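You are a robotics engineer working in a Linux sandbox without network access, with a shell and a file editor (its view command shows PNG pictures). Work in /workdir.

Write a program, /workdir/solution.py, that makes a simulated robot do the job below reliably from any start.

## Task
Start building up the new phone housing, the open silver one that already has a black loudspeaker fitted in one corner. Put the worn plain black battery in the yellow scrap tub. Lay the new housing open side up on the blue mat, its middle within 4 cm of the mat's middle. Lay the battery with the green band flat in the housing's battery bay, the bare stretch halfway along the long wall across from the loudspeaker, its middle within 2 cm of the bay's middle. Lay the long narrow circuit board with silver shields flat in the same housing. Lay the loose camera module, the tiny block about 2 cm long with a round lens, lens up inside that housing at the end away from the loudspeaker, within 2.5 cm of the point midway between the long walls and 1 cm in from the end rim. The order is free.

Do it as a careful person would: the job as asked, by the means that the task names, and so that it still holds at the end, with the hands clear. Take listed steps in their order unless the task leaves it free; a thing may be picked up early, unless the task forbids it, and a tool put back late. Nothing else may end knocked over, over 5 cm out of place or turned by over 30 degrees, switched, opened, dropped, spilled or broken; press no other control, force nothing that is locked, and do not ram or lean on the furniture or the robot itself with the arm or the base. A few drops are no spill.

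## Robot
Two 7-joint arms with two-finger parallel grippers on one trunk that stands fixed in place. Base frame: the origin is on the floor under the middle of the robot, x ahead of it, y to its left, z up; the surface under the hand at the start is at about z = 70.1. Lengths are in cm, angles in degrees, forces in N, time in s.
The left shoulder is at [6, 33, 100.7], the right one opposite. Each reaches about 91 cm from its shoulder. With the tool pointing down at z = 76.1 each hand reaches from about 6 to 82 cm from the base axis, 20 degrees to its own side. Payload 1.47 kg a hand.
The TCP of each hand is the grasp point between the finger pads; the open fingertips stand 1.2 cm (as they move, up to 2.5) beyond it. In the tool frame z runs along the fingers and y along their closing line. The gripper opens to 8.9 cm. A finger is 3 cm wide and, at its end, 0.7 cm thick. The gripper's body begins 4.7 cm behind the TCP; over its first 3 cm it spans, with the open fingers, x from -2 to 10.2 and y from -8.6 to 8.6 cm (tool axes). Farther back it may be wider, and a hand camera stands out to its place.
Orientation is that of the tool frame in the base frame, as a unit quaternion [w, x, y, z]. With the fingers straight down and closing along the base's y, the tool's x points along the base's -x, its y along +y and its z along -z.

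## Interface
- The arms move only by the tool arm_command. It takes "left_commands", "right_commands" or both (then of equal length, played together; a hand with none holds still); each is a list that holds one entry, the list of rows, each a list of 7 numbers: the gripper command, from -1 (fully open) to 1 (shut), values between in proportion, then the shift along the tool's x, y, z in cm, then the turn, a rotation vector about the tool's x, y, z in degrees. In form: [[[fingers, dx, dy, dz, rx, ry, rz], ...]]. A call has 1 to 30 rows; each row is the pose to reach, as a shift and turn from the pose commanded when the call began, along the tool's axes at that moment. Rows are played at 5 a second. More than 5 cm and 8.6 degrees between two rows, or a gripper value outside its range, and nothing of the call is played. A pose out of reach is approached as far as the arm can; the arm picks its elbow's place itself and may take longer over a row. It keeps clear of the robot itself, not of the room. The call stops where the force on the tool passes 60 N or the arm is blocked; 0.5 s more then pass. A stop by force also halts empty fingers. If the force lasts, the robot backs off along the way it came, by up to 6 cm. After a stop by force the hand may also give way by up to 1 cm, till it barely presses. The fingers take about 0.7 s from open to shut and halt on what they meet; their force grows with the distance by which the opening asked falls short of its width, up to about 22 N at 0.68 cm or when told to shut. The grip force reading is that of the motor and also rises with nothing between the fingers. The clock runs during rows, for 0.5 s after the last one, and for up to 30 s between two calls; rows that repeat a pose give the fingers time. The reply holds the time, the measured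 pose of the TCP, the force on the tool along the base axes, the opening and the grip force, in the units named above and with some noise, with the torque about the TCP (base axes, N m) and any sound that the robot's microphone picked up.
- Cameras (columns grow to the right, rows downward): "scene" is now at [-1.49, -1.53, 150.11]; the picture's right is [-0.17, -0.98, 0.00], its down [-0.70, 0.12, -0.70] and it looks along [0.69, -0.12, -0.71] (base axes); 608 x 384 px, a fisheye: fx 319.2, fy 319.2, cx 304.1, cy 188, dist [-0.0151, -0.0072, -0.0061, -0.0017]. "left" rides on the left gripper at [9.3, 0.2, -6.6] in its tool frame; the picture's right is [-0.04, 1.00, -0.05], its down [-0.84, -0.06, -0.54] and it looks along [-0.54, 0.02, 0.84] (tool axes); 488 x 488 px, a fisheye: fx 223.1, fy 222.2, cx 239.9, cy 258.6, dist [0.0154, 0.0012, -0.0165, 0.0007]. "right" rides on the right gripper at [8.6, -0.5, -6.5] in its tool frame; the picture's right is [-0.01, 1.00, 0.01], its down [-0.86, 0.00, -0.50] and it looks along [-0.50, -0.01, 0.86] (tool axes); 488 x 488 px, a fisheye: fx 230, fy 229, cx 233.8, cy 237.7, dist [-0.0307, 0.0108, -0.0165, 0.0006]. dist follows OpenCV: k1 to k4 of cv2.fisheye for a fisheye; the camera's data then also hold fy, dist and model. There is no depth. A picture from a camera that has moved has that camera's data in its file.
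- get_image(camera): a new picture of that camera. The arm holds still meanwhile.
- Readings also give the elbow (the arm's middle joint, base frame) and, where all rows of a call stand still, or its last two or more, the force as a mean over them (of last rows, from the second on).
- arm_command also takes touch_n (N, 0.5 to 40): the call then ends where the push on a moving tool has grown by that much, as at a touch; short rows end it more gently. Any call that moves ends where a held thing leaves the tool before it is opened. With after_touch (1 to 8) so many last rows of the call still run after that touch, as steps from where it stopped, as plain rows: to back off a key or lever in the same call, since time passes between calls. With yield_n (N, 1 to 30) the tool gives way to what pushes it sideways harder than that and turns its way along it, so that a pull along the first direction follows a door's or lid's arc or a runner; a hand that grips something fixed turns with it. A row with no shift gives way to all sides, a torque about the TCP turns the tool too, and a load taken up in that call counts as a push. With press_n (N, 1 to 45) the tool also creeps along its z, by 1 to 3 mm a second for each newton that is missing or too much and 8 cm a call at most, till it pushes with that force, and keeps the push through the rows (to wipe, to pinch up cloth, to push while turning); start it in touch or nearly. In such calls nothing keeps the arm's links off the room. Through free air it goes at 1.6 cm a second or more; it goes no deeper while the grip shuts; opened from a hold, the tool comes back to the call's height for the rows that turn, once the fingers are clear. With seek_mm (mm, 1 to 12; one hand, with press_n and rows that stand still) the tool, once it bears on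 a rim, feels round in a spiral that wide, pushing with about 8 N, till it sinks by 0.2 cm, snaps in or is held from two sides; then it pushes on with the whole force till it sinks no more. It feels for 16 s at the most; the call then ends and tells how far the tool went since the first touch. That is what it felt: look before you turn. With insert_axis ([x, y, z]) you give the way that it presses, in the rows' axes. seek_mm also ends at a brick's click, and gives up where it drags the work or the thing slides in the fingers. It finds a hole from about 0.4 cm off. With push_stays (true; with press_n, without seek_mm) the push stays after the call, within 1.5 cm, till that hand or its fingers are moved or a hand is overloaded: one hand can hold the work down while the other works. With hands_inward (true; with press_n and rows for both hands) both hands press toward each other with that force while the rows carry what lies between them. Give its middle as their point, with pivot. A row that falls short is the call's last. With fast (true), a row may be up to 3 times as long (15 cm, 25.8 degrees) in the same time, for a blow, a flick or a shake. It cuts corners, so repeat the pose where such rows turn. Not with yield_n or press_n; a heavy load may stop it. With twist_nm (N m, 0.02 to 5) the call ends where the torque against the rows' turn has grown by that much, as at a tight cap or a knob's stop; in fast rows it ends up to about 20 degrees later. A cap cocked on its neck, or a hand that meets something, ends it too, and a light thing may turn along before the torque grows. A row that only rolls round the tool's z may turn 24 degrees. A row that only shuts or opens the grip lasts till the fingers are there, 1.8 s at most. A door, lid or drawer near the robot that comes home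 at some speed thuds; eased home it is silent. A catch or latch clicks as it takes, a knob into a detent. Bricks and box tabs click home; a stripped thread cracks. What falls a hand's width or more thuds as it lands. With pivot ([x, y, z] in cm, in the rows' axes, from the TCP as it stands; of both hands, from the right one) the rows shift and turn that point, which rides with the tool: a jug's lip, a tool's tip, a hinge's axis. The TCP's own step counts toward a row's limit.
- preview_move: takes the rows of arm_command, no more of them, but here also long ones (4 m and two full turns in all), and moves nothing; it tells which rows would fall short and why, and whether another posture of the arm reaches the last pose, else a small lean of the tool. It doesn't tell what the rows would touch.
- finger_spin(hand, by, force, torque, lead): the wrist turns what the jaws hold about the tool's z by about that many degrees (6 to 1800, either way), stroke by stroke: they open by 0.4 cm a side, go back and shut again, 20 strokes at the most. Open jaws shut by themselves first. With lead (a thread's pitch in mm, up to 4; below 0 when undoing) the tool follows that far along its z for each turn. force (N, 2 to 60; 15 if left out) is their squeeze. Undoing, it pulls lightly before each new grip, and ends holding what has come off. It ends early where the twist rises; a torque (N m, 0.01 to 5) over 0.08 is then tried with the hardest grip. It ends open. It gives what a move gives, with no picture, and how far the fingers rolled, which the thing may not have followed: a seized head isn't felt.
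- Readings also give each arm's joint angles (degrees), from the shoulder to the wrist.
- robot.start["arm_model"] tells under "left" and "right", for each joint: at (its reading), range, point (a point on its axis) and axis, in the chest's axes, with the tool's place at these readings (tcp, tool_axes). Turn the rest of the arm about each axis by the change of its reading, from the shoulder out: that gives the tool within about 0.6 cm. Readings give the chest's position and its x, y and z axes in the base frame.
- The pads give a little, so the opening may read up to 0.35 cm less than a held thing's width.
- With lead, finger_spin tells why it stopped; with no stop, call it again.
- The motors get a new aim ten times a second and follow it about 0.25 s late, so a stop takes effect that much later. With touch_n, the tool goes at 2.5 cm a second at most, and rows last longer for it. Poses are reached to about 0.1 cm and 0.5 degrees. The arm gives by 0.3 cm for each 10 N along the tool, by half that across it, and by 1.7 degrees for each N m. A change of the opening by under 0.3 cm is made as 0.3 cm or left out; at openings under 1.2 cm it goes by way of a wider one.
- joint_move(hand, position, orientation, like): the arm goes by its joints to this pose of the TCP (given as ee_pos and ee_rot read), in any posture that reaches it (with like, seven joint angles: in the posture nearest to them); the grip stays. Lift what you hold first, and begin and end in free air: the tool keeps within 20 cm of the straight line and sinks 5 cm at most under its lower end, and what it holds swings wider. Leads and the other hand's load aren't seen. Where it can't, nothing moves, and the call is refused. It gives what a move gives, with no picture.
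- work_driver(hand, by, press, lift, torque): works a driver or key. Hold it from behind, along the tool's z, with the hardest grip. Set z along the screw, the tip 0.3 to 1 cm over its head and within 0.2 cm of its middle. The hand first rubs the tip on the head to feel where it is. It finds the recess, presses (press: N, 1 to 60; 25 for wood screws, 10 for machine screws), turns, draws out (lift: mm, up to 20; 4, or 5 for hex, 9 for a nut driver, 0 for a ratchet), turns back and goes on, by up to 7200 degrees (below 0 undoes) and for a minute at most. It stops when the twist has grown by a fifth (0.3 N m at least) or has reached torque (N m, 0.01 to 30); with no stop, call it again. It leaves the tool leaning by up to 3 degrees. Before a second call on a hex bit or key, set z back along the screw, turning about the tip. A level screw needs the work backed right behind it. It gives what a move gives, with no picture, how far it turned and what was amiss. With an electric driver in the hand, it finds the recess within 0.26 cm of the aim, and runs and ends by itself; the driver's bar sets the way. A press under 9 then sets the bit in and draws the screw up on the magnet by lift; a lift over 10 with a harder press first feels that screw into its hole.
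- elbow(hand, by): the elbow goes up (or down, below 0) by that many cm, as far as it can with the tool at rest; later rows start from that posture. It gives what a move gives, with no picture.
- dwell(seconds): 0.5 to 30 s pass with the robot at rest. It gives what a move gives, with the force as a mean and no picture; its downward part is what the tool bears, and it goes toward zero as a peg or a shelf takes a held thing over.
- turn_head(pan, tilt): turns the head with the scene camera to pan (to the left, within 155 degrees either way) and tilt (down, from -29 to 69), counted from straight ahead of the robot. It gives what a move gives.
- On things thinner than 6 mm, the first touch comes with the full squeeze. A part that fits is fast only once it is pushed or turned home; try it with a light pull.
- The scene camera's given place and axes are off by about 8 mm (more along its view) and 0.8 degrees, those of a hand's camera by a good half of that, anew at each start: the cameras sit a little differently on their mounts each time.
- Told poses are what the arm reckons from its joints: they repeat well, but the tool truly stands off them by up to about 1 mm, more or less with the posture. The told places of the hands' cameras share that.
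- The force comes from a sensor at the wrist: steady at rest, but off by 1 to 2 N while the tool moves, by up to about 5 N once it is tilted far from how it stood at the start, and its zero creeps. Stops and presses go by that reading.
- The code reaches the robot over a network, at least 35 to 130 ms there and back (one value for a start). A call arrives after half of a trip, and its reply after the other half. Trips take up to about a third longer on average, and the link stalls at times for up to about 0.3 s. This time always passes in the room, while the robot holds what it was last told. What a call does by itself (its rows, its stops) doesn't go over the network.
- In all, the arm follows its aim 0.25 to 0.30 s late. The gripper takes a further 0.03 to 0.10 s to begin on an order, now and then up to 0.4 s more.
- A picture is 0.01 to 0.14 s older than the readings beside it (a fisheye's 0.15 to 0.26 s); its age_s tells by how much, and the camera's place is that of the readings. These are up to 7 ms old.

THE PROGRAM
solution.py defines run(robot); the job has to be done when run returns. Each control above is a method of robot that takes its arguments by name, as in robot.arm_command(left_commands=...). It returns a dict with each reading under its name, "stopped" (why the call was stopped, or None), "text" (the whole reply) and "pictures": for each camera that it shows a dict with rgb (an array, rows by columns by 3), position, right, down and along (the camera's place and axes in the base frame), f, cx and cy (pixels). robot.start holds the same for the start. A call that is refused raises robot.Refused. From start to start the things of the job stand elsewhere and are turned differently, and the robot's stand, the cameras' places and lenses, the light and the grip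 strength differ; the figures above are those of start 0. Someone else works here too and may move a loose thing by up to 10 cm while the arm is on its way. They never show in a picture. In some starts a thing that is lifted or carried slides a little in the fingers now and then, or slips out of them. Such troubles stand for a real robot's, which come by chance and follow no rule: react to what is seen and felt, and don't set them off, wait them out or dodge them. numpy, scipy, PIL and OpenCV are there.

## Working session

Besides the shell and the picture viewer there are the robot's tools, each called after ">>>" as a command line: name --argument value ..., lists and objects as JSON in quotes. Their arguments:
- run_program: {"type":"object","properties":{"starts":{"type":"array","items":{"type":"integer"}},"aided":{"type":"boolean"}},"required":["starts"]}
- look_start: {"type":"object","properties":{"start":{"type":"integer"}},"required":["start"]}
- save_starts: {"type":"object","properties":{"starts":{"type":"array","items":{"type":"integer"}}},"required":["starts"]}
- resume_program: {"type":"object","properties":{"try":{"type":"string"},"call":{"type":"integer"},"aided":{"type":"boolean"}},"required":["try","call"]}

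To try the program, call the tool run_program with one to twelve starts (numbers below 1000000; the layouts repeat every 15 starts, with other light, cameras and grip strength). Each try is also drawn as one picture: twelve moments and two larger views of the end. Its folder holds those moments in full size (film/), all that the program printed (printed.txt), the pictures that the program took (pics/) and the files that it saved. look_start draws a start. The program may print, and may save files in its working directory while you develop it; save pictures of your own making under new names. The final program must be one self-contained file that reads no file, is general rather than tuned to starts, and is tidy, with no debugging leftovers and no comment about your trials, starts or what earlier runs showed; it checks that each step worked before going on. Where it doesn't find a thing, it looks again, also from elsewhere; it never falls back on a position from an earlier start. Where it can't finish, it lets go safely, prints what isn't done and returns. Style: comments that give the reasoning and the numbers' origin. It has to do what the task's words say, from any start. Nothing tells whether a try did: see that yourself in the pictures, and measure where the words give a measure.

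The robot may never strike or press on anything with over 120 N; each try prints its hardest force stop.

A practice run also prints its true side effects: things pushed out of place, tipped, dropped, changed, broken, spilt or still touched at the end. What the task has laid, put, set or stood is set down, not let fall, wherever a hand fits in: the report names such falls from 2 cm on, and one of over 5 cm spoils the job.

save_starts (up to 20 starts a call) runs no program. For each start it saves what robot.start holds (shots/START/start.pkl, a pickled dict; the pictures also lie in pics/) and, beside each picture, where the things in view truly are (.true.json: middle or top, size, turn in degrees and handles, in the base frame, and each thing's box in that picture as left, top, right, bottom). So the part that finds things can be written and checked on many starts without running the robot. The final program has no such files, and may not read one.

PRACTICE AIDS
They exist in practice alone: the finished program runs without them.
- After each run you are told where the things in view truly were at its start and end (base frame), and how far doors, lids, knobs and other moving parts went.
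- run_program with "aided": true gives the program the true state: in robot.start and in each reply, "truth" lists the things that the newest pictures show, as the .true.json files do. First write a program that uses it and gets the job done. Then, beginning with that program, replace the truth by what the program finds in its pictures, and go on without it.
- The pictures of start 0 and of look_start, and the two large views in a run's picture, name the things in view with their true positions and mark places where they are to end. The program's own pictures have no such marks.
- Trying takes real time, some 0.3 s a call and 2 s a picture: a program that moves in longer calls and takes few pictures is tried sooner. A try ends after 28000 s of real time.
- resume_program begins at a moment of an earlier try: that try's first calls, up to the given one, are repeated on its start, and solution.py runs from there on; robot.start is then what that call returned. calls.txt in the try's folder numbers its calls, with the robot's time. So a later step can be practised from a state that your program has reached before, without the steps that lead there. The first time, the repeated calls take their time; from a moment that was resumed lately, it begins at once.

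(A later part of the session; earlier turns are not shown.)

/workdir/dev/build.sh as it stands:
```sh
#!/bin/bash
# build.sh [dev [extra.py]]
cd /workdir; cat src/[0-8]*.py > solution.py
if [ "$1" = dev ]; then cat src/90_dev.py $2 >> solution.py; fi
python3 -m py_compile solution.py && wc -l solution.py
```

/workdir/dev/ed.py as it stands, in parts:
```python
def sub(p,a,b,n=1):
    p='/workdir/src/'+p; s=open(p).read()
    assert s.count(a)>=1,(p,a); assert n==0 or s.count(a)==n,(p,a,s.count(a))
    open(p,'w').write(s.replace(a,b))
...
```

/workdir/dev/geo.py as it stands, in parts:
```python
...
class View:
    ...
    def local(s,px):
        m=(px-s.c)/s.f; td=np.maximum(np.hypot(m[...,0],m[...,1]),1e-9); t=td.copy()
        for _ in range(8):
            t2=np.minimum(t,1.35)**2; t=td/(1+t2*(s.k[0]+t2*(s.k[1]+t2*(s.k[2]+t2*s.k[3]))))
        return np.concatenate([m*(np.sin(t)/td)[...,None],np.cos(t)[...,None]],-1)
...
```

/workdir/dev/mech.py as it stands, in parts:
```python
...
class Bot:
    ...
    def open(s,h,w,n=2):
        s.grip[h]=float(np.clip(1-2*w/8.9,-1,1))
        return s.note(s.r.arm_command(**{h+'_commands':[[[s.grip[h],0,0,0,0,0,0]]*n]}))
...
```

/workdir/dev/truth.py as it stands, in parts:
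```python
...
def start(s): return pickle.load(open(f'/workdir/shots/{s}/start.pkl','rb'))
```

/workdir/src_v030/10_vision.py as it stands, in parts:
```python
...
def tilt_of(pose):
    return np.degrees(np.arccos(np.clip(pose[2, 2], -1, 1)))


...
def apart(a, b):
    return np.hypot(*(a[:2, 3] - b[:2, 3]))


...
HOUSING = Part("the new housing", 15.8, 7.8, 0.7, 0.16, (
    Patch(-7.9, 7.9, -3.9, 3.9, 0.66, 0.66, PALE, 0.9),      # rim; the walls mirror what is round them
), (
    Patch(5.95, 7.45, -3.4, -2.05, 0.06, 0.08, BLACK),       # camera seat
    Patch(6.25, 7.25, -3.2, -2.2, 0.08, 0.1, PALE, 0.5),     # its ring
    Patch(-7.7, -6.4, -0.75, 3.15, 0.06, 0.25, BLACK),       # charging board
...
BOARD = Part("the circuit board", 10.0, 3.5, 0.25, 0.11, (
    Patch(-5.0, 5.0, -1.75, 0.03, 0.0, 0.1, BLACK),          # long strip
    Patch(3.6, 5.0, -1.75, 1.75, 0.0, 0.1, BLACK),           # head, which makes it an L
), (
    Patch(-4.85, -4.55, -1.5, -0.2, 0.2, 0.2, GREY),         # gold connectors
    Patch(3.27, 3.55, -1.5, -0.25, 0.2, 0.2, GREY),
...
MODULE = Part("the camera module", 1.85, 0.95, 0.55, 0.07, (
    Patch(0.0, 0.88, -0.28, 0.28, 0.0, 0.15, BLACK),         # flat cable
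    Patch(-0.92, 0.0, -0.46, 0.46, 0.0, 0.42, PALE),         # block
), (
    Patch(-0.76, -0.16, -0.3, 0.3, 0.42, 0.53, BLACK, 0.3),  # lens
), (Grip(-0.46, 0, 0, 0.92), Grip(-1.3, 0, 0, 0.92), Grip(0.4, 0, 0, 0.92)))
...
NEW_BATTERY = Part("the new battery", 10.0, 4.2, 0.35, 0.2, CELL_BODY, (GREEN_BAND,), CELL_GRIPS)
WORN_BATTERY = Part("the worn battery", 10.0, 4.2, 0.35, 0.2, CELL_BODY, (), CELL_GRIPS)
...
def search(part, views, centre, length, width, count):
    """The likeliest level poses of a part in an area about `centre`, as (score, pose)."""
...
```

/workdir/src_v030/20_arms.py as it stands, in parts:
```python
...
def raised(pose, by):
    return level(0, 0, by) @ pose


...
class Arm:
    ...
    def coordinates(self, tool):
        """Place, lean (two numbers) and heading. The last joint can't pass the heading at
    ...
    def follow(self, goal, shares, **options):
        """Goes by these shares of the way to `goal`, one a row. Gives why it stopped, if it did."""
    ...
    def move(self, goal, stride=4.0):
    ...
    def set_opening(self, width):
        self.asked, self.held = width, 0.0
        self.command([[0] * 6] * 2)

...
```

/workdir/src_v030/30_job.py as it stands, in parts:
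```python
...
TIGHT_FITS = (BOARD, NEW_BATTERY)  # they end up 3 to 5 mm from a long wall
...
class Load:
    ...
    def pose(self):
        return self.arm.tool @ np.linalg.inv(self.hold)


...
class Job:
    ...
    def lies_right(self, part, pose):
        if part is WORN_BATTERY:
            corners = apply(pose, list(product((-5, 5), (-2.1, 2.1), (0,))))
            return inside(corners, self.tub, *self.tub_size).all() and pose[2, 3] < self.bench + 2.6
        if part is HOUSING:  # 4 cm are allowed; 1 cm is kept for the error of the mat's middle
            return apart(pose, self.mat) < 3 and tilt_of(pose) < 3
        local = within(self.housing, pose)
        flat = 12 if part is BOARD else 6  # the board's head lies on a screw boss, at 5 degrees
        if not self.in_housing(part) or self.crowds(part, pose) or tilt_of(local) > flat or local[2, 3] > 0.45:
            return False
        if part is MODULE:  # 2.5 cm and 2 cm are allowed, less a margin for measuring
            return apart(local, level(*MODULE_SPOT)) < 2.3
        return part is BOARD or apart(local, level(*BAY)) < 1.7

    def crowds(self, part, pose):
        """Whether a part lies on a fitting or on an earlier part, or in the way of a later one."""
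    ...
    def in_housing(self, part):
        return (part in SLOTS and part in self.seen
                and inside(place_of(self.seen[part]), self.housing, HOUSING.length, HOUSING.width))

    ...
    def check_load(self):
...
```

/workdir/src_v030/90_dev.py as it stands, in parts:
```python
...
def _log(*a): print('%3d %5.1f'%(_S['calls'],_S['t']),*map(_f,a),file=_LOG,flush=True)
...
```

```bash
cd /workdir/dev && grep -n "^330\|^354\|^460" ../runs/031_start214/log.txt | grep -i "battery" | cut -c1-220; cat rec.py top.py; sed -n 1,403p ../src/10_vision.py
```

```text
401:330 467.3    fit new battery/o [v70 v71 v72] 3 -> [0.63 <49.73 9.32 70.98 y96.4 t0.0>] moved 2.08 ERR [ 1.97 -0.54 -0.17] yaw 0.4 truetilt 0
402:330 467.3    fit new battery/o [v70 v71 v72] 4 -> [0.63 <49.68 9.19 71.18 y96.4 t0.0>] moved 1.95 ERR [ 1.85 -0.47  0.03] yaw 0.4 truetilt 0
403:330 467.3    fit new battery/o [v70 v71 v72] 6 -> [0.58 <49.92 9.44 70.46 y97.2 t28.1>] moved 0.35 ERR [ 2.07 -0.74 -0.69] yaw 1.2 truetilt 0
404:330 467.3    fit new battery/o [v70 v71 v72] 6 -> [0.63 <49.76 9.25 70.90 y98.0 t4.4>] moved 0.10 ERR [ 1.91 -0.56 -0.25] yaw 2.0 truetilt 0
405:330 467.3    fit new battery/o [v70 v71 v72] 6 -> [0.55 <50.22 9.44 70.20 y98.0 t46.0>] moved 0.60 ERR [ 2.05 -1.04 -0.95] yaw 2.0 truetilt 0
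406:330 467.3    fit new battery/o [v70 v71 v72] 6 -> [0.58 <49.95 9.49 70.39 y97.0 t29.9>] moved 0.41 ERR [ 2.12 -0.78 -0.76] yaw 1.0 truetilt 0
407:330 467.3    fit new battery/o [v70 v71 v72] 6 -> [0.56 <50.17 9.46 70.21 y98.0 t42.5>] moved 0.56 ERR [ 2.07 -0.99 -0.94] yaw 2.0 truetilt 0
408:330 467.3    fit new battery [v70 v71 v72] 3 -> [0.77 <49.32 7.29 70.98 y95.9 t0.0>] moved 0.07 ERR [ 0.    0.08 -0.17] yaw -0.1 truetilt 0
409:330 467.3    fit new battery [v70 v71 v72] 4 -> [0.78 <49.33 7.30 70.95 y95.9 t0.0>] moved 0.07 ERR [ 0.01  0.07 -0.2 ] yaw -0.1 truetilt 0
410:330 467.3    fit new battery [v70 v71 v72] 6 -> [0.79 <49.38 7.30 71.11 y95.6 t7.5>] moved 0.05 ERR [ 0.01  0.02 -0.04] yaw -0.4 truetilt 0
411:330 467.3 = locate  new battery -> <49.38 7.30 71.11 y95.6 t7.5> (0.6s) ERR [ 0.01  0.02 -0.04] yaw -0.4 truetilt 0
465:330 467.3 = lies_right new battery False local <-1.01 1.35 0.24 y179.6 t7.5> true <-1.08 1.22 0.10 y180.0 t0.0> 0
466:330 467.3 > pick  new battery <49.38 7.30 71.11 y95.7 t3.5> left G(0,0,0,4.2) <0.00 0.00 2.38 y180.0 t0.0> <49.33 7.29 71.04 y96.0 t0.0>
467:330 467.3 = carrying_height  new battery <49.38 7.30 71.11 y95.7 t3.5> <49.33 7.29 71.04 y96.0 t0.0> -> 72.63 (0.0s) 
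494:354 501.3    fit new battery/o [v74 v75 v76] 3 -> [0.62 <49.73 9.22 71.11 y96.1 t0.0>] moved 1.95 ERR [ 1.99 -0.41 -0.04] yaw 1.1 truetilt 0
495:354 501.3    fit new battery/o [v74 v75 v76] 4 -> [0.62 <49.70 9.14 71.21 y96.1 t0.0>] moved 1.87 ERR [ 1.92 -0.37  0.06] yaw 1.1 truetilt 0
496:354 501.3    fit new battery/o [v74 v75 v76] 6 -> [0.58 <49.96 9.37 70.45 y97.1 t30.8>] moved 0.27 ERR [ 2.12 -0.65 -0.7 ] yaw 2.1 truetilt 0
497:354 501.3    fit new battery/o [v74 v75 v76] 6 -> [0.61 <49.77 9.23 70.89 y97.2 t9.4>] moved 0.04 ERR [ 2.   -0.45 -0.26] yaw 2.2 truetilt 0
498:354 501.3    fit new battery/o [v74 v75 v76] 6 -> [0.55 <50.22 9.36 70.27 y98.4 t46.2>] moved 0.51 ERR [ 2.09 -0.91 -0.88] yaw 3.4 truetilt 0
499:354 501.3    fit new battery/o [v74 v75 v76] 6 -> [0.58 <49.99 9.43 70.38 y96.8 t32.1>] moved 0.33 ERR [ 2.18 -0.68 -0.77] yaw 1.8 truetilt 0
500:354 501.3    fit new battery/o [v74 v75 v76] 6 -> [0.56 <50.20 9.39 70.27 y98.2 t44.5>] moved 0.50 ERR [ 2.12 -0.89 -0.88] yaw 3.2 truetilt 0
501:354 501.3    fit new battery [v74 v75 v76] 3 -> [0.80 <49.50 7.23 71.11 y95.2 t0.0>] moved 0.14 ERR [ 0.03 -0.01 -0.04] yaw 0.2 truetilt 0
502:354 501.3    fit new battery [v74 v75 v76] 4 -> [0.80 <49.50 7.23 71.10 y95.1 t0.0>] moved 0.14 ERR [ 0.03 -0.01 -0.05] yaw 0.1 truetilt 0
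503:354 501.3    fit new battery [v74 v75 v76] 6 -> [0.83 <49.50 7.27 71.14 y94.9 t7.4>] moved 0.03 ERR [ 0.06 -0.01 -0.01] yaw -0.1 truetilt 0
504:354 501.3 = locate  new battery -> <49.50 7.27 71.14 y94.9 t7.4> (0.6s) ERR [ 0.06 -0.01 -0.01] yaw -0.1 truetilt 0
558:354 501.3 = lies_right new battery False local <-0.99 1.45 0.26 y178.8 t7.4> true <-0.97 1.31 0.10 y179.0 t0.0> 0
559:354 501.3 > pick  new battery <49.50 7.27 71.14 y94.9 t7.4> left G(-2.8,0,0,4.2) <-2.80 0.00 2.38 y180.0 t0.0> <49.35 7.26 71.04 y96.0 t0.0>
560:354 501.3 = carrying_height  new battery <49.50 7.27 71.14 y94.9 t7.4> <49.35 7.26 71.04 y96.0 t0.0> -> 73.00 (0.0s) 
1007:460 675.1    fit new battery/o [v94 v95 v96] 3 -> [0.63 <49.69 9.14 71.15 y96.4 t0.0>] moved 1.93 ERR [ 1.94 -0.12 -0.  ] yaw -0.6 truetilt 0
1008:460 675.1    fit new battery/o [v94 v95 v96] 4 -> [0.63 <49.66 9.09 71.21 y96.5 t0.0>] moved 1.88 ERR [ 1.89 -0.09  0.06] yaw -0.5 truetilt 0
1009:460 675.1    fit new battery/o [v94 v95 v96] 6 -> [0.58 <49.88 9.34 70.51 y97.0 t27.4>] moved 0.34 ERR [ 2.12 -0.35 -0.64] yaw 0.0 truetilt 0
1010:460 675.1    fit new battery/o [v94 v95 v96] 6 -> [0.62 <49.71 9.16 70.97 y97.1 t5.9>] moved 0.09 ERR [ 1.96 -0.15 -0.18] yaw 0.1 truetilt 0
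1011:460 675.1    fit new battery/o [v94 v95 v96] 6 -> [0.54 <50.30 9.36 70.19 y99.0 t51.3>] moved 0.69 ERR [ 2.09 -0.76 -0.96] yaw 2.0 truetilt 0
1012:460 675.1    fit new battery/o [v94 v95 v96] 6 -> [0.58 <49.94 9.39 70.40 y97.3 t29.7>] moved 0.41 ERR [ 2.15 -0.41 -0.75] yaw 0.3 truetilt 0
1013:460 675.1    fit new battery/o [v94 v95 v96] 6 -> [0.55 <50.14 9.38 70.28 y97.8 t41.0>] moved 0.56 ERR [ 2.13 -0.6  -0.87] yaw 0.8 truetilt 0
1014:460 675.1    fit new battery [v94 v95 v96] 3 -> [0.83 <49.65 7.20 71.15 y96.6 t0.0>] moved 0.02 ERR [ 0.02  0.15 -0.  ] yaw -0.4 truetilt 0
1015:460 675.1    fit new battery [v94 v95 v96] 4 -> [0.86 <49.68 7.24 70.95 y96.5 t0.0>] moved 0.04 ERR [ 0.06  0.11 -0.2 ] yaw -0.5 truetilt 0
1016:460 675.1    fit new battery [v94 v95 v96] 6 -> [0.87 <49.68 7.26 70.95 y96.4 t2.0>] moved 0.01 ERR [ 0.07  0.11 -0.2 ] yaw -0.6 truetilt 0
1017:460 675.1 = locate  new battery -> <49.68 7.24 70.95 y96.5 t0.0> (0.7s) ERR [ 0.06  0.11 -0.2 ] yaw -0.5 truetilt 0
1071:460 675.1 = lies_right new battery True local <-1.01 1.61 0.09 y179.9 t0.0> true <-1.01 1.64 0.10 y180.0 t0.0> 0
from old import *
import os
def load(run,n):
    p=pickle.load(open(glob.glob(f'/workdir/runs/{run}/p{n:03d}_*.pkl')[0],'rb')); p['rgb']=cv2.imdecode(p['rgb'],1); return p
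import functools
@functools.lru_cache(None)
def cast(run,cam):
    if cam=='scene': return None
    p=pickle.load(open(sorted(glob.glob(f'/workdir/runs/{run}/p[0-9]*_{cam}.pkl'))[0],'rb')); return S.colour_cast(cv2.imdecode(p['rgb'],1).astype(np.float32))
def V(run,n):
    p=load(run,n); v=S.View(p['cam'],p,cast(run,p['cam'])); v.p=p; v.n=n
    if p['cam']!='scene':
        f=f'/workdir/runs/{run}/mounts.pkl'
        if os.path.exists(f): v.mount(pickle.load(open(f,'rb'))[p['cam']])
        v.tool=S.frame(*p['tool']); v.hide_gripper(v.tool,p['opening'])
    return v
if __name__=='__main__':  # rec.py cols scale run:n,n ...
    ims=[];lab=[]
    for a in sys.argv[3:]:
        r,ns=a.split(':')
        for n in ns.split(','): ims.append(load(r,int(n))['rgb'][:,:,::-1].copy()); lab.append(r+':'+n)
    mont(ims,int(sys.argv[1]),'/workdir/view/a.png',float(sys.argv[2]),lab)
# top.py cols size_cm cell  run:n,n@name ...  -> rectified top views around true pose of a thing
from rec import *
KEY={'h':'new phone housing','b':'logic board','m':'camera module','n':'new phone battery','w':'worn phone battery'}
ims=[];lab=[]
L,W=map(float,sys.argv[2].split('x'))
for a in sys.argv[4:]:
    a,k=a.split('@'); r,ns=a.split(':')
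    for n in ns.split(','):
        v=V(r,int(n)); T=tpose(v.p['truth'][KEY[k]])
        ims.append(v.sample(S.apply(T,S.Sheet(L,W,float(sys.argv[3]),0.2).points))[0][::-1,:,::-1].clip(0,255).astype(np.uint8).copy()); lab.append(r+':'+n)
mont(ims,int(sys.argv[1]),'/workdir/view/a.png',1.0,lab)
"""Starts the build of a phone: scraps the worn battery, lays the new housing on the mat and
lays the camera module, the circuit board and the new battery into it.

The parts have only 2 to 4 mm of play in the housing, so the program first calibrates the hand
cameras on the bench itself and feels the mat's height. Each part is then found by fitting a
small drawing of it to the pictures, and is moved in a loop of "look, move it, look again"
until it is seen where it belongs.

Lengths are in cm and angles in degrees. A pose is a 4 x 4 matrix in the base frame. A part's
own frame has its origin in the middle of its underside, u along it and v across it.
"""
from contextlib import suppress
from dataclasses import dataclass, replace
from itertools import cycle, islice, product

import cv2
import numpy as np
from scipy.ndimage import maximum_filter
from scipy.optimize import least_squares
from scipy.spatial.transform import Rotation

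UP = np.array([0.0, 0.0, 1.0])


# ---------------------------------------------------------------------------------- geometry

def wrap(angle):
    return (angle + 180) % 360 - 180


def bearing(vector):
    return np.degrees(np.arctan2(vector[1], vector[0]))


def turn(vector):
    return Rotation.from_rotvec(vector, degrees=True).as_matrix()


def step_toward(vector, length):
    return turn(bearing(vector) * UP) @ [length, 0, 0]


def frame(position, rotation):
    pose = np.eye(4)
    pose[:3, :3], pose[:3, 3] = rotation, position
    return pose


def level(x, y, z=0.0, yaw=0.0):
    return frame([x, y, z], turn(yaw * UP))


def place_of(pose):
    return pose[:3, 3].copy()


def yaw_of(pose):
    return bearing(pose[:, 0])


def tilt_of(pose):
    return np.degrees(np.arccos(np.clip(pose[2, 2], -1, 1)))


def levelled(pose, by=180):
    """The pose with its tilt lessened by up to this angle."""
    axis = np.cross(pose[:3, 2], UP)
    lessen = turn(axis / max(np.linalg.norm(axis), 1e-9) * min(by, tilt_of(pose)))
    return frame(place_of(pose), lessen @ pose[:3, :3])


def apply(pose, points):
    return np.asarray(points) @ pose[:3, :3].T + pose[:3, 3]


def within(outer, pose):
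    """The pose as seen from the frame `outer`."""
    return np.linalg.inv(outer) @ pose


def apart(a, b):
    return np.hypot(*(a[:2, 3] - b[:2, 3]))


def alike(a, b):
    """Whether two poses differ by no more than a nudge."""
    return apart(a, b) < 0.8 and abs(yaw_of(within(a, b))) < 10


class Sheet:
    """A grid on a plane of a frame. Pictures sampled on it are true-to-scale top views."""

    def __init__(self, length, width, cell, height=0.0):
        self.cell, self.height = cell, height
        self.u, self.v = (cell * np.arange(-round(size / 2 / cell), round(size / 2 / cell) + 1)
                          for size in (length, width))
        u, v = np.meshgrid(self.u, self.v)
        self.points = np.dstack([u, v, np.full_like(u, height)])


# ------------------------------------------------------------------------------------- parts

@dataclass(frozen=True)
class Patch:
    """A box in a part's drawing. Only which side of an edge is darker matters."""
    u0: float
    u1: float
    v0: float
    v1: float
    foot: float
    top: float
    shade: float
    radius: float = 0.0  # of its corners


@dataclass(frozen=True)
class Grip:
    """Where the fingers' middle goes, their turn against the part, and the width they meet."""
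    u: float
    v: float
    yaw: float
    width: float


@dataclass(frozen=True)
class Part:
    name: str
    length: float
    width: float
    height: float
    cell: float  # grid step for searching: about half the finest detail that tells it apart
    body: tuple
    details: tuple
    grips: tuple
    on_blue: bool = False  # whether the drawing shows how blue things are, not how bright
    photo: tuple = ()      # (view, pose) of an earlier picture that stands in for the drawing

    @property
    def outline(self):
        """The part as it shows against the blue mat, whatever the glare and whatever lies in it."""
        return replace(self, body=tuple(replace(patch, shade=BLACK) for patch in self.body), details=(), on_blue=True)


# All sizes below are measured on rectified close-ups of the parts.
BLACK, GREY, PALE = 50, 105, 150

HOUSING = Part("the new housing", 15.8, 7.8, 0.7, 0.16, (
    Patch(-7.9, 7.9, -3.9, 3.9, 0.66, 0.66, PALE, 0.9),      # rim; the walls mirror what is round them
), (
    Patch(5.95, 7.45, -3.4, -2.05, 0.06, 0.08, BLACK),       # camera seat
    Patch(6.25, 7.25, -3.2, -2.2, 0.08, 0.1, PALE, 0.5),     # its ring
    Patch(-7.7, -6.4, -0.75, 3.15, 0.06, 0.25, BLACK),       # charging board
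    Patch(-7.6, -6.4, -0.65, 0.85, 0.3, 0.4, GREY),
    Patch(-7.65, -6.6, 2.35, 3.1, 0.3, 0.4, GREY),
    Patch(-3.2, -2.6, -2.9, -2.35, 0.3, 0.4, BLACK),         # loudspeaker
    Patch(-4.4, -3.15, -3.55, -2.25, 0.06, 0.4, BLACK),
    Patch(-7.6, -4.35, -3.55, -1.44, 0.06, 0.4, BLACK),
    Patch(-6.2, -4.68, -3.38, -1.7, 0.45, 0.45, PALE),
    Patch(-7.4, 7.4, 3.6, 3.68, 0.5, 0.6, BLACK),            # dark lining of the walls
    Patch(-7.4, 7.4, -3.68, -3.6, 0.5, 0.6, BLACK),
    Patch(-7.85, -7.7, -3.4, 3.4, 0.1, 0.5, BLACK),
    Patch(-7.7, -6.45, 3.42, 3.65, 0.1, 0.45, BLACK),
    Patch(5.8, 7.5, 3.48, 3.65, 0.1, 0.45, BLACK),
    Patch(5.8, 7.5, -3.65, -3.48, 0.1, 0.45, BLACK),
    Patch(7.4, 7.75, -3.5, 3.5, 0.1, 0.45, BLACK),
), tuple(Grip(u, 0, 0, 7.8) for u in (-0.5, 2, -3)))

BOARD = Part("the circuit board", 10.0, 3.5, 0.25, 0.11, (
    Patch(-5.0, 5.0, -1.75, 0.03, 0.0, 0.1, BLACK),          # long strip
    Patch(3.6, 5.0, -1.75, 1.75, 0.0, 0.1, BLACK),           # head, which makes it an L
), (
    Patch(-4.85, -4.55, -1.5, -0.2, 0.2, 0.2, GREY),         # gold connectors
    Patch(3.27, 3.55, -1.5, -0.25, 0.2, 0.2, GREY),
    Patch(3.87, 4.18, -1.55, 1.55, 0.2, 0.2, GREY),
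    Patch(-4.45, -2.0, -1.65, -0.07, 0.25, 0.25, PALE),      # shields
    Patch(-1.72, -0.1, -1.65, -0.07, 0.25, 0.25, GREY),
    Patch(0.2, 3.05, -1.65, -0.07, 0.25, 0.25, PALE),
), tuple(Grip(u, -0.87, 0, 1.8) for u in (0.3, -3, 1.7)))

MODULE = Part("the camera module", 1.85, 0.95, 0.55, 0.07, (
    Patch(0.0, 0.88, -0.28, 0.28, 0.0, 0.15, BLACK),         # flat cable
    Patch(-0.92, 0.0, -0.46, 0.46, 0.0, 0.42, PALE),         # block
), (
    Patch(-0.76, -0.16, -0.3, 0.3, 0.42, 0.53, BLACK, 0.3),  # lens
), (Grip(-0.46, 0, 0, 0.92), Grip(-1.3, 0, 0, 0.92), Grip(0.4, 0, 0, 0.92)))

CELL_BODY = (Patch(-5.0, 5.0, -2.1, 2.1, 0.0, 0.35, BLACK),)
CELL_GRIPS = tuple(Grip(u, 0, 0, 4.2) for u in (0, -2.8, 2.8))
GREEN_BAND = Patch(2.8, 4.25, -2.1, 2.1, 0.35, 0.35, GREY)
NEW_BATTERY = Part("the new battery", 10.0, 4.2, 0.35, 0.2, CELL_BODY, (GREEN_BAND,), CELL_GRIPS)
WORN_BATTERY = Part("the worn battery", 10.0, 4.2, 0.35, 0.2, CELL_BODY, (), CELL_GRIPS)


# ------------------------------------------------------------------------------------ vision

def fingertip(opening):
    """How far the fingertips stand beyond the TCP: they swing on 5.5 cm links, from 1.2 cm
    when wide open to 2.5 cm when nearly shut (measured by touching the mat)."""
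    return np.sqrt(5.47 ** 2 - ((opening - 1.75) / 2) ** 2) - 2.95


def colour_cast(rgb):
    """A camera's gain in each channel, taking the bench and the other pale things as grey."""
    brightest = rgb.max(axis=2)
    pale = rgb[(rgb.min(axis=2) > 0.65 * brightest) & (brightest > 70) & (brightest < 250)]
    return np.median(pale / pale.mean(axis=1, keepdims=True), axis=0) if len(pale) else np.ones(3, np.float32)


class View:
    """A fisheye picture and where it was taken from."""
    RIM = 1.35  # rad; the distortion polynomial isn't to be trusted beyond the picture's edge

    def __init__(self, camera, picture, cast=None):
        self.camera = camera
        rgb = np.ascontiguousarray(picture["rgb"], np.float32)
        self.cast = colour_cast(rgb) if cast is None else cast
        self.rgb = np.minimum(rgb / self.cast, np.float32(255 / self.cast.max()))  # glare stays white
        # In the brightest channel the blue mat is as light as the white bench.
        self.grey = self.rgb.max(axis=2)
        self.blue = 0.7 * (self.rgb[..., 2] - self.rgb[..., 0])  # about 100 on the mat, 0 on greys
        self.focal = np.array([picture["f"], picture["fy"]])
        self.centre = np.array([picture["cx"], picture["cy"]])
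        self.distortion = np.r_[np.asarray(picture["dist"])[::-1], 1.0]
        axes = np.column_stack([picture["right"], picture["down"], picture["along"]])
        self.told = frame(picture["position"], Rotation.from_matrix(axes).as_matrix())
        self.pose = self.told
        self.clear = np.ones(self.grey.shape, np.float32)

    def mount(self, error):
        """Applies the camera's mounting error: a shift and a turn in its own axes."""
        self.pose = self.told @ frame(error[:3], turn(error[3:]))

    def hide_gripper(self, tool, opening):
        """Masks the black corners, the gripper's body and the fingers (3 cm wide)."""
        pixels = np.dstack(np.meshgrid(*map(np.arange, self.grey.shape[::-1])))
        camera = within(tool, self.pose)
        eye, rays = place_of(camera), self.rays(pixels) @ camera[:3, :3].T
        back = np.maximum(-rays[..., 0], 1e-6)
        enters, leaves = (eye[0] - 1.7) / back, (eye[0] + 1.7) / back
        passes_tips = (fingertip(opening) + 0.2 - eye[2]) / np.maximum(rays[..., 2], 1e-6)
        first, last = (np.abs(eye[1] + rays[..., 1] * t) for t in (enters, np.minimum(leaves, passes_tips)))
        thickness = np.where(eye[2] + rays[..., 2] * enters > -1.7, 1.6, 5)  # pad, or its links
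        fingers = (enters < passes_tips) & (last > opening / 2 - 0.1) & (first < opening / 2 + thickness)
        body = back > 2.5 * rays[..., 2]
        corners = np.linalg.norm(pixels - self.centre, axis=2) > 0.475 * len(pixels)
        self.clear = (~(fingers | body | corners)).astype(np.float32)

    def pixels(self, points):
        q = (points - self.pose[:3, 3]) @ self.pose[:3, :3]
        radius = np.maximum(np.hypot(q[..., 0], q[..., 1]), 1e-9)
        angle = np.arctan2(radius, q[..., 2])
        bent = angle * np.polyval(self.distortion, np.minimum(angle, self.RIM) ** 2)
        return q[..., :2] * (bent / radius)[..., None] * self.focal + self.centre

    def rays(self, pixels):
        """Unit rays in the camera's own axes."""
        m = (pixels - self.centre) / self.focal
        angle = bent = np.maximum(np.linalg.norm(m, axis=-1, keepdims=True), 1e-9)
        for _ in range(6):
            angle = bent / np.polyval(self.distortion, np.minimum(angle, self.RIM) ** 2)
        return np.concatenate([m * np.sin(angle) / bent, np.cos(angle)], axis=-1)

    def sample(self, points, layer="rgb"):
        """A layer of the picture at a grid of points, and which of these are in plain view."""
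        at = self.pixels(points).astype(np.float32)
        return (cv2.remap(getattr(self, layer), at, None, cv2.INTER_LINEAR),
                cv2.remap(self.clear, at, None, cv2.INTER_NEAREST))

    def steepness(self, points):
        """Cosine of the angle between the line of sight and the vertical."""
        sight = self.pose[:3, 3] - points
        return (sight[..., 2] / np.linalg.norm(sight, axis=-1)).astype(np.float32)


def square(radius):
    return np.ones((2 * int(radius) + 1,) * 2, np.uint8)


def edges(grey, blur):
    """Edge directions, dark to light. Any step well over 15 grey levels (the grain is a few)
    counts the same, so glare and shadow on the shiny parts matter little."""
    smooth = cv2.GaussianBlur(grey, (0, 0), blur)
    step = np.dstack(np.gradient(smooth)[::-1]) * np.float32(blur * np.sqrt(2 * np.pi))
    return step / np.sqrt(power(step) + 15 ** 2)[..., None]


def power(field):
    return field[..., 0] ** 2 + field[..., 1] ** 2


def seen_edges(part, view, points, blur):
    shades, clear = view.sample(points, "blue" if part.on_blue else "grey")
    return edges(shades, blur), cv2.erode(clear, square(2 * blur))


def drawn_shades(part, sheet, eye):
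    """A part's drawing as seen from `eye` (in the part's frame)."""
    shades = np.full(sheet.points.shape[:2], PALE, np.float32)
    for patch in part.body + part.details:
        for z in np.unique(np.linspace(patch.foot, patch.top, 3)):
            scale = (eye[2] - z) / (eye[2] - sheet.height)
            u, v = eye[0] + (sheet.u - eye[0]) * scale, eye[1] + (sheet.v[:, None] - eye[1]) * scale
            du = np.maximum(patch.u0 - u, u - patch.u1) + patch.radius
            dv = np.maximum(patch.v0 - v, v - patch.v1) + patch.radius
            depth = patch.radius - np.where((du > 0) & (dv > 0), np.hypot(du, dv), np.maximum(du, dv))
            shades += (patch.shade - shades) * np.clip(depth / sheet.cell + 0.5, 0, 1)
    return shades


def drawn_edges(part, sheet, eye, blur):
    """The edges that a part should show, and the band round them in which a picture is compared."""
    if part.photo:  # only what is on the part itself: the background will be another
        view, pose = part.photo
        field, clear = seen_edges(part, view, apply(pose, sheet.points), blur)
        on_part = drawn_shades(part.outline, sheet, eye) < GREY
        return field, clear * cv2.erode(on_part.astype(np.float32), square(2 * blur))
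    field = edges(drawn_shades(part, sheet, eye), blur)
    return field, cv2.dilate((power(field) > 0.2).astype(np.float32), square(blur))


def by_score(match):
    return match[0]


def search(part, views, centre, length, width, count):
    """The likeliest level poses of a part in an area about `centre`, as (score, pose)."""
    blur = 1.3
    sheet = Sheet(length + part.length, width + part.length, part.cell, part.height / 2)
    points = apply(centre, sheet.points)
    field, total = 0, 1e-6
    for view in views:
        seen, clear = seen_edges(part, view, points, blur)
        weight = clear * view.steepness(points) ** 8  # slanted views smear what has height
        field, total = field + seen * weight[..., None], total + weight
    field = field / total[..., None]
    energy = power(field)

    span = np.hypot(part.length, part.width) + 8 * part.cell
    stamp = Sheet(span, span, part.cell, sheet.height)
    drawn, band = drawn_edges(part, stamp, 1e3 * UP, blur)
    middle = (len(stamp.u) // 2,) * 2
    best, best_yaw = np.zeros_like(energy), np.zeros_like(energy)
    # Steps of yaw that leave the part's ends at most one and a half cells off.
    for yaw in np.linspace(0, 360, int(part.length / part.cell), endpoint=False):
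        spin = cv2.getRotationMatrix2D(middle, -yaw, 1)
        turned = cv2.warpAffine(drawn, spin, band.shape) @ turn(-yaw * UP)[:2, :2].astype(np.float32)
        shared = sum(cv2.filter2D(field[..., k], -1, turned[..., k]) for k in (0, 1))
        nearby = cv2.filter2D(energy, -1, cv2.warpAffine(band, spin, band.shape))
        score = 2 * shared / (power(turned).sum() + nearby)
        best_yaw[score > best] = yaw
        best = np.maximum(best, score)

    found = []
    for _ in range(count):
        _, score, _, (column, row) = cv2.minMaxLoc(best)
        found.append((score, centre @ level(sheet.u[column], sheet.v[row], 0, best_yaw[row, column])))
        cv2.circle(best, (column, row), int(1.1 / part.cell), 0, -1)
    return found


# The ways in which a fit may move a part: rows of shift and turn along its u, v and up axes.
FREE = np.eye(6)
LEVEL = FREE[[0, 1, 2, 5]]
LYING = FREE[[0, 1, 5]]


def fit(part, views, pose, freedom):
    """Refines a pose by Gauss-Newton steps on the edge fields, from coarse to fine.
    Gives (score, pose); the score is 1 for a perfect likeness and 0 for none."""
    blur = 1.5
    for cell in part.cell * np.array([1.2, 0.6, 0.35]):
        sheet = Sheet(part.length + 12 * cell, part.width + 12 * cell, cell, part.height / 2)
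        models = []
        for view in views:
            eye = place_of(within(pose, view.pose))
            drawn, band = drawn_edges(part, sheet, eye, blur)
            inside = band > 0
            points = sheet.points[inside]
            # Motion of each point for each freedom, then as it shows on the sheet.
            motion = freedom[:, :3] + np.cross(freedom[:, 3:], points[:, None])
            sight = (points - eye)[:, None]
            shift = motion[..., :2] - motion[..., 2:] * sight[..., :2] / sight[..., 2:]
            slope = np.stack(np.gradient(drawn, cell, axis=(1, 0)), axis=-1)[inside]
            models.append((view, inside, drawn[inside], np.einsum("ncd,nkd->nck", slope, shift)))
        for _ in range(8):
            normal, pull = np.eye(len(freedom)), np.zeros(len(freedom))
            shared = energy = shown = 1e-9
            for view, inside, drawn, jacobian in models:
                seen, clear = seen_edges(part, view, apply(pose, sheet.points), blur)
                use = clear[inside] > 0
                seen, rows = seen[inside][use], jacobian[use].reshape(-1, len(freedom))
                normal += rows.T @ rows
                pull += rows.T @ (drawn[use] - seen).ravel()
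                shared += 2 * np.sum(seen * drawn[use])
                energy += power(seen).sum() + power(drawn[use]).sum()
                shown = max(shown, use.mean())
            step = 1.3 * np.linalg.solve(normal, pull) @ freedom  # real edges are softer than drawn
            travel = np.linalg.norm(step[:3]) + np.linalg.norm(step[3:]) * part.length / 2
            step *= min(1, 3 * cell / max(travel, 1e-9))
            pose = pose @ frame(step[:3], turn(np.degrees(step[3:])))
            if travel < 0.1 * cell:
                break
    return shared / energy * min(1, shown / 0.5), pose
```

```bash
cd /workdir/dev && cat > tl.py <<'E'
import re,glob,sys
part=sys.argv[1]
for f in sorted(glob.glob('/workdir/runs/0[23]*/log.txt')):
    fits=[]; last=None
    for l in open(f):
        m=re.search(r'fit '+part+r'(/o)? \[v\d+ v\d+ v\d+\] (\d) -> \[([\d.]+) <.* t([\d.]+)>',l)
        if m: fits.append((m[1],int(m[2]),float(m[3]),float(m[4])))
        m=re.search(r'lies_right '+part+r' (\w+) local <(\S+) (\S+) (\S+) y(\S+) t(\S+)> true <(\S+) (\S+) (\S+) y(\S+) t\S+> (\d+)',l)
        if m:
            u,v,z,y,t=map(float,m.groups()[1:6]); tt=int(m[11]); tt=min(tt,180-tt)
            if abs(u)<6 and abs(v)<3.5 and (t>0 or tt>(2 if 'batt' in part else 6)) and (m[7],m[8])!=last:
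                k=fits[-1][0] if fits else None; F=[x for x in fits if x[0]==k][-7:]
                lv=max([x[2] for x in F if x[1]<6] or [0]); fr=max([x[2] for x in F if x[1]==6] or [0])
                print(f.split('/')[3],l.split()[0],m[1],'seen',u,v,z,y,'t',t,'true',m[7],m[8],m[9],m[10],'T',tt,k,lv,fr)
                last=(m[7],m[8])
            fits=[]
E
python3 tl.py "new battery"
```

```text
020_start151 641 False seen -0.77 2.2 0.36 179.9 t 9.6 true -0.78 2.23 0.50 180.0 T 10 None 0.9 0.92
020_start153 379 False seen -1.2 0.63 0.24 -179.7 t 0.0 true -1.17 0.76 0.30 -179.0 T 5 None 0.77 0.78
020_start155 293 False seen -0.69 2.29 0.44 -179.0 t 11.8 true -0.62 2.24 0.50 -179.0 T 9 None 0.89 0.92
020_start155 307 False seen -0.71 2.2 0.39 -179.8 t 11.8 true -0.72 2.26 0.40 180.0 T 9 None 0.89 0.92
020_start155 330 False seen -0.62 2.51 0.48 177.0 t 12.1 true -0.59 2.44 0.50 177.0 T 9 None 0.88 0.92
020_start155 370 False seen -0.6 2.87 0.55 173.3 t 13.1 true -0.63 2.75 0.50 173.0 T 10 None 0.85 0.91
020_start155 393 False seen -0.88 2.08 0.31 -180.0 t 11.5 true -0.87 1.98 0.40 180.0 T 9 None 0.85 0.9
020_start155 430 False seen -0.89 2.08 0.3 -179.9 t 11.3 true -0.85 2.08 0.40 180.0 T 9 None 0.86 0.91
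020_start155 481 False seen -0.93 2.05 0.33 -179.8 t 11.5 true -0.97 2.00 0.40 180.0 T 9 None 0.84 0.9
020_start155 532 False seen -1.05 2.98 0.53 178.6 t 15.2 true -1.11 2.94 0.50 178.0 T 11 None 0.82 0.87
020_start155 546 False seen -1.05 2.8 0.5 -179.8 t 14.6 true -1.04 2.72 0.50 180.0 T 11 None 0.81 0.87
020_start155 675 False seen -1.07 2.72 0.51 179.9 t 14.5 true -0.96 2.61 0.50 180.0 T 11 None 0.82 0.87
020_start155 712 False seen -1.06 2.7 0.5 180.0 t 14.4 true -1.06 2.62 0.50 179.0 T 11 None 0.82 0.87
020_start155 835 False seen -1.07 2.59 0.44 -179.7 t 13.9 true -1.03 2.54 0.50 180.0 T 11 None 0.82 0.87
020_start156 338 False seen -0.74 2.88 0.39 179.5 t 12.5 true -0.76 2.78 0.50 -180.0 T 12 None 0.88 0.93
021_start151 545 False seen -0.79 2.01 0.37 179.8 t 9.8 true -0.87 1.94 0.50 180.0 T 9 None 0.86 0.9
021_start152 402 False seen -1.12 2.37 0.44 -0.3 t 13.1 true -1.07 2.35 0.50 -0.0 T 10 None 0.84 0.88
021_start155 324 False seen -0.82 2.5 0.43 -179.8 t 12.6 true -0.76 2.39 0.50 180.0 T 10 None 0.86 0.91
021_start155 357 True seen -1.01 1.03 -0.03 179.8 t 0.0 true -1.04 1.00 0.20 180.0 T 3 None 0.83 0.84
027_start170 302 True seen -1.11 0.99 0.12 -179.8 t 5.5 true -1.14 0.94 0.30 180.0 T 4 None 0.8 0.8
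031_start208 328 False seen -1.04 1.84 0.36 179.1 t 9.0 true -1.08 1.85 0.40 179.0 T 9 None 0.86 0.88
031_start208 342 True seen -1.07 1.55 0.02 179.9 t 5.3 true -1.12 1.55 0.10 180.0 T 0 None 0.85 0.85
031_start214 330 False seen -1.01 1.35 0.24 179.6 t 7.5 true -1.08 1.22 0.10 180.0 T 0 None 0.78 0.79
031_start214 354 False seen -0.99 1.45 0.26 178.8 t 7.4 true -0.97 1.31 0.10 179.0 T 0 None 0.8 0.83
031_start214 402 False seen -1.0 1.45 0.29 178.9 t 7.4 true -0.95 1.33 0.10 179.0 T 0 None 0.79 0.83
031_start216 364 True seen -0.84 1.47 0.22 179.2 t 4.7 true -0.87 1.30 0.10 179.0 T 0 None 0.85 0.87
031_start235 291 True seen -0.96 1.42 0.18 179.5 t 5.3 true -0.99 1.29 0.10 -180.0 T 0 None 0.79 0.8
```

```bash
cd /workdir/dev && python3 tl.py "circuit board" | tail -50; cat ed.py
```

```text
020_start145 404 False seen 2.18 3.0 0.57 -0.2 t 9.4 true 2.13 2.93 0.50 -0.0 T 9 None 0.73 0.79
020_start145 446 False seen 2.16 2.64 0.54 1.1 t 8.6 true 2.04 2.67 0.40 1.0 T 9 None 0.74 0.79
020_start145 467 False seen 2.09 2.81 0.52 2.2 t 8.0 true 2.05 2.77 0.50 3.0 T 9 None 0.79 0.83
020_start145 511 False seen 2.09 2.72 0.5 0.8 t 7.5 true 2.09 2.64 0.40 1.0 T 9 None 0.8 0.84
020_start151 247 False seen 2.28 3.31 0.61 -2.2 t 11.9 true 2.25 3.25 0.50 -2.0 T 12 None 0.67 0.77
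020_start151 268 False seen 2.28 3.26 0.59 -1.5 t 12.5 true 2.21 3.24 0.50 -1.0 T 12 None 0.65 0.75
020_start151 310 False seen 2.25 2.99 0.51 -1.8 t 8.7 true 2.23 2.92 0.50 -2.0 T 9 None 0.77 0.83
020_start151 331 False seen 2.27 2.74 0.46 -3.8 t 8.2 true 2.25 2.61 0.50 -3.0 T 9 None 0.78 0.82
020_start151 354 False seen 2.29 2.55 0.42 -5.2 t 8.1 true 2.34 2.53 0.40 -5.0 T 9 None 0.77 0.8
020_start153 379 True seen 2.06 -1.55 0.28 0.2 t 5.0 true 2.10 -1.67 0.20 0.0 T 4 None 0.69 0.7
020_start155 248 True seen 2.31 -0.93 0.38 0.2 t 5.2 true 2.28 -0.91 0.20 1.0 T 6 None 0.71 0.73
020_start156 264 False seen 2.26 -0.73 0.25 -3.9 t 5.0 true 2.33 -0.75 0.20 -4.0 T 6 None 0.7 0.71
021_start151 273 False seen 2.37 3.28 0.58 -1.8 t 12.2 true 2.35 3.23 0.50 -2.0 T 12 None 0.64 0.75
021_start151 335 False seen 2.37 3.16 0.58 -1.5 t 9.4 true 2.32 3.16 0.50 -1.0 T 10 None 0.66 0.75
021_start151 401 False seen 2.39 3.03 0.54 -2.4 t 9.4 true 2.37 2.97 0.50 -2.0 T 9 None 0.68 0.79
021_start151 468 False seen 2.41 2.57 0.47 -4.6 t 8.8 true 2.39 2.56 0.40 -4.0 T 9 None 0.73 0.79
021_start152 360 True seen 2.13 -1.62 0.26 1.3 t 4.8 true 2.23 -1.65 0.20 1.0 T 4 None 0.79 0.8
021_start157 250 False seen 2.31 3.03 0.52 -2.5 t 9.6 true 2.26 3.02 0.50 -2.0 T 9 None 0.69 0.79
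021_start158 267 False seen 2.46 1.37 0.61 2.4 t 4.8 true 2.42 1.32 0.40 2.0 T 5 None 0.59 0.71
021_start158 298 True seen 2.12 -1.28 0.33 0.5 t 4.9 true 2.01 -1.37 0.20 0.0 T 5 None 0.72 0.75
021_start160 248 False seen 2.1 1.54 0.39 4.9 t 10.2 true 2.08 1.60 0.30 4.0 T 13 None 0.51 0.59
def sub(p,a,b,n=1):
    p='/workdir/src/'+p; s=open(p).read()
    assert s.count(a)>=1,(p,a); assert n==0 or s.count(a)==n,(p,a,s.count(a))
    open(p,'w').write(s.replace(a,b))
def span(p,a,z,b):
    """replace from a up to (not including) z"""
    p='/workdir/src/'+p; s=open(p).read(); assert s.count(a)==1,(a,s.count(a)); i=s.index(a); j=s.index(z,i+1) if z else len(s)
    open(p,'w').write(s[:i]+b+s[j:])
V,T,A,J='10_vision.py','12_things.py','20_arms.py','30_job.py'
```

```bash
cd /workdir/dev && grep -h "= locate  new housing" ../runs/0[23]*/log.txt | grep -v "t0.0>" | grep "truetilt [0-3]$" | cut -c1-160 | head; echo; grep -h "= locate  worn" ../runs/0[23]*/log.txt | grep -v "t0.0>" | grep "truetilt \(0\|180\)$" | cut -c1-160 | head -20; echo;  grep -h "= locate  new batt" ../runs/0[23]*/log.txt | grep -v "t0.0>" | grep "truetilt \(0\|180\)$" | cut -c1-160 | head -20; grep -h "carrying_height" ../runs/031*/log.txt | awk '{print $5,$6,$(NF-1)-$9}' | sort | awk '{printf "%s %s %.1f; ",$1,$2,$3}'
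```

```text
107 157.0 = locate  worn battery -> <56.14 -3.41 71.13 y3.0 t5.6> (0.7s) ERR [ 0.03 -0.11 -0.02] yaw -0.0 truetilt 0
146 192.6 = locate  worn battery -> <55.18 -16.20 71.63 y-171.0 t4.7> (0.7s) ERR [ 0.04  0.09 -0.12] yaw 1.0 truetilt 0
211 278.1 = locate  worn battery -> <59.45 -33.40 71.91 y-16.7 t15.6> (0.9s) ERR [-0.17  0.06  0.26] yaw -0.7 truetilt 0
583 752.6 = locate  worn battery -> <59.45 -33.45 71.90 y-16.9 t14.4> (0.9s) ERR [-0.16  0.    0.25] yaw 0.1 truetilt 0
127 192.7 = locate  worn battery -> <81.53 -22.53 69.97 y-171.9 t5.6> (2.2s) ERR [ 0.   -0.23 -0.08] yaw 0.1 truetilt 180

726 981.8 = locate  new battery -> <52.70 13.22 70.97 y-75.1 t9.2> (0.3s) ERR [0.01 0.1  0.12] yaw -0.1 truetilt 0
770 1055.1 = locate  new battery -> <52.72 13.34 70.99 y-74.7 t6.6> (0.4s) ERR [-0.03  0.03  0.14] yaw 0.3 truetilt 0
823 1130.8 = locate  new battery -> <52.76 13.41 71.01 y-74.5 t5.7> (0.4s) ERR [-0.02 -0.04  0.16] yaw -0.5 truetilt 0
865 1191.2 = locate  new battery -> <53.23 13.59 71.00 y-74.8 t6.9> (0.5s) ERR [0.02 0.03 0.15] yaw 0.2 truetilt 0
346 487.7 = locate  new battery -> <56.28 11.73 71.54 y92.3 t6.9> (0.9s) ERR [-0.16  0.12  0.09] yaw 0.3 truetilt 0
835 1152.1 = locate  new battery -> <56.69 4.15 71.34 y98.1 t4.8> (0.6s) ERR [ 0.03 -0.1  -0.11] yaw 0.1 truetilt 0
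1167 1618.0 = locate  new battery -> <56.69 4.15 71.33 y98.0 t5.7> (0.7s) ERR [ 0.03 -0.09 -0.12] yaw -0.0 truetilt 0
510 658.8 = locate  new battery -> <51.55 13.56 70.82 y-79.0 t4.9> (0.8s) ERR [ 0.05  0.04 -0.03] yaw 1.0 truetilt 0
590 763.7 = locate  new battery -> <51.54 13.56 70.83 y-79.1 t5.6> (0.7s) ERR [ 0.03 -0.07 -0.02] yaw 0.9 truetilt 0
670 864.5 = locate  new battery -> <51.55 13.56 70.85 y-79.1 t5.6> (0.6s) ERR [ 0.03 -0.06 -0.  ] yaw 0.9 truetilt 0
750 965.7 = locate  new battery -> <51.54 13.55 70.83 y-78.9 t5.2> (0.8s) ERR [ 0.03 -0.07 -0.02] yaw 0.1 truetilt 0
830 1066.0 = locate  new battery -> <51.56 13.56 70.82 y-79.0 t5.0> (0.7s) ERR [ 0.03 -0.05 -0.03] yaw 0.0 truetilt 0
910 1167.8 = locate  new battery -> <51.56 13.54 70.82 y-79.0 t4.6> (0.6s) ERR [ 0.05 -0.05 -0.03] yaw 0.0 truetilt 0
1070 1367.8 = locate  new battery -> <51.54 13.55 70.84 y-79.0 t5.3> (0.7s) ERR [ 0.04 -0.07 -0.01] yaw -0.0 truetilt 0
1151 1471.3 = locate  new battery -> <51.55 13.55 70.84 y-79.1 t5.2> (0.6s) ERR [ 0.04 -0.06 -0.01] yaw -0.1 truetilt 0
1231 1576.2 = locate  new battery -> <51.57 13.55 70.81 y-79.0 t5.1> (0.7s) ERR [ 0.04 -0.03 -0.04] yaw 0.0 truetilt 0
1279 1636.9 = locate  new battery -> <51.56 13.56 70.83 y-79.0 t5.2> (0.7s) ERR [ 0.03 -0.05 -0.02] yaw -0.0 truetilt 0
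1359 1735.1 = locate  new battery -> <51.58 13.56 70.82 y-78.8 t4.8> (0.7s) ERR [ 0.04 -0.03 -0.03] yaw 0.2 truetilt 0
1519 1936.3 = locate  new battery -> <51.57 13.54 70.84 y-78.9 t5.1> (0.7s) ERR [ 0.05 -0.04 -0.01] yaw 0.1 truetilt 0
342 466.3 = locate  new battery -> <50.43 8.13 70.21 y97.2 t5.3> (0.5s) ERR [-0.06  0.08 -0.14] yaw 0.2 truetilt 0
camera module 1.6; camera module 1.7; camera module 1.7; camera module 1.8; camera module 1.8; camera module 1.8; camera module 1.8; camera module 1.8; circuit board 1.3; circuit board 1.9; circuit board 1.9; circuit board 1.9; circuit board 2.0; circuit board 2.0; circuit board 2.0; circuit board 2.0; circuit board 2.1; circuit board 3.7; new battery 1.2; new battery 1.5; new battery 1.9; new battery 2.0; new battery 2.0; new battery 2.0; new battery 2.1; new battery 2.1; new battery 3.8; new battery 3.9; new battery 5.2; new housing 0.8; new housing 0.8; new housing 0.8; new housing 0.8; new housing 0.8; new housing 0.8; new housing 0.8; new housing 1.0; worn battery 4.9; worn battery 5.0; worn battery 5.0; worn battery 5.0; worn battery 5.0; worn battery 5.0; worn battery 5.1; worn battery 5.1; worn battery 5.1; worn battery 5.3; 
```

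```bash
cd /workdir/dev && cat > e32.py <<'E'
from ed import *
sub(J,'''        flat = 12 if part is BOARD else 6  # the board's head lies on a screw boss, at 5 degrees
        if not self.in_housing(part) or self.crowds(part, pose) or tilt_of(local) > flat or local[2, 3] > 0.45:
''','''        # Whether a part lies flat is told best by where it lies: a narrow one's roll is seen to 9 degrees only.
        if not self.in_housing(part) or self.crowds(part, pose) or tilt_of(local) > 12 or local[2, 3] > 0.45:
''')
E
python3 e32.py; cat > x11.py <<'E'
# deliberate drops anywhere on the way, once for each of four parts
_carry=Job.carry; _left={}
_DROPS={HOUSING:1,MODULE:0,BOARD:1,NEW_BATTERY:1,WORN_BATTERY:1}
def _c(self,goal,height):
    load=self.load; d=apart(load.pose,goal)
    if 'rng' not in _left: _left['rng']=np.random.default_rng(int(self.robot.start['pictures']['scene']['rgb'].sum())%100000+globals().get('_SEED',0))
    U=_left['rng'].uniform
    if d>5 and _DROPS[load.part] and (load.part not in TIGHT_FITS or d<11 or U()<0.65):
        r=U(0.5,d-0.5) if load.part is not WORN_BATTERY else U(3,min(d-0.5,16))
        try:
            load.arm.move(raised(load.arm.tool,height-load.pose[2,3]),stride=1); self.check_load()
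            end=raised(goal,height-goal[2,3])@load.hold
            n=int(max(d/2,np.abs(load.arm.coordinates(end)-load.arm.coordinates(load.arm.tool))[3:].sum()/7))+1
            load.arm.follow(end,np.arange(1,n+1)/n*(1-r/d))
        finally: self.check_load()
        _DROPS[load.part]-=1; _log('PRINT test drop',load.part,r)
        load.arm.asked=min(load.grip.width+0.6,8.9); load.arm.follow(end,np.minimum(np.array([0.3,0.8])/r,1))
        load.arm.asked=load.grip.width-0.8; load.arm.follow(end,np.minimum(np.array([0.5,1])/max(r-0.8,.1),1)); load.arm.set_opening(load.grip.width-0.8); load.arm.held=load.grip.width; self.check_load()
    return _carry(self,goal,height)
Job.carry=_c
MOST_TRIES=14
E
./build.sh dev dev/x11.py
```

```text
1751 solution.py
```

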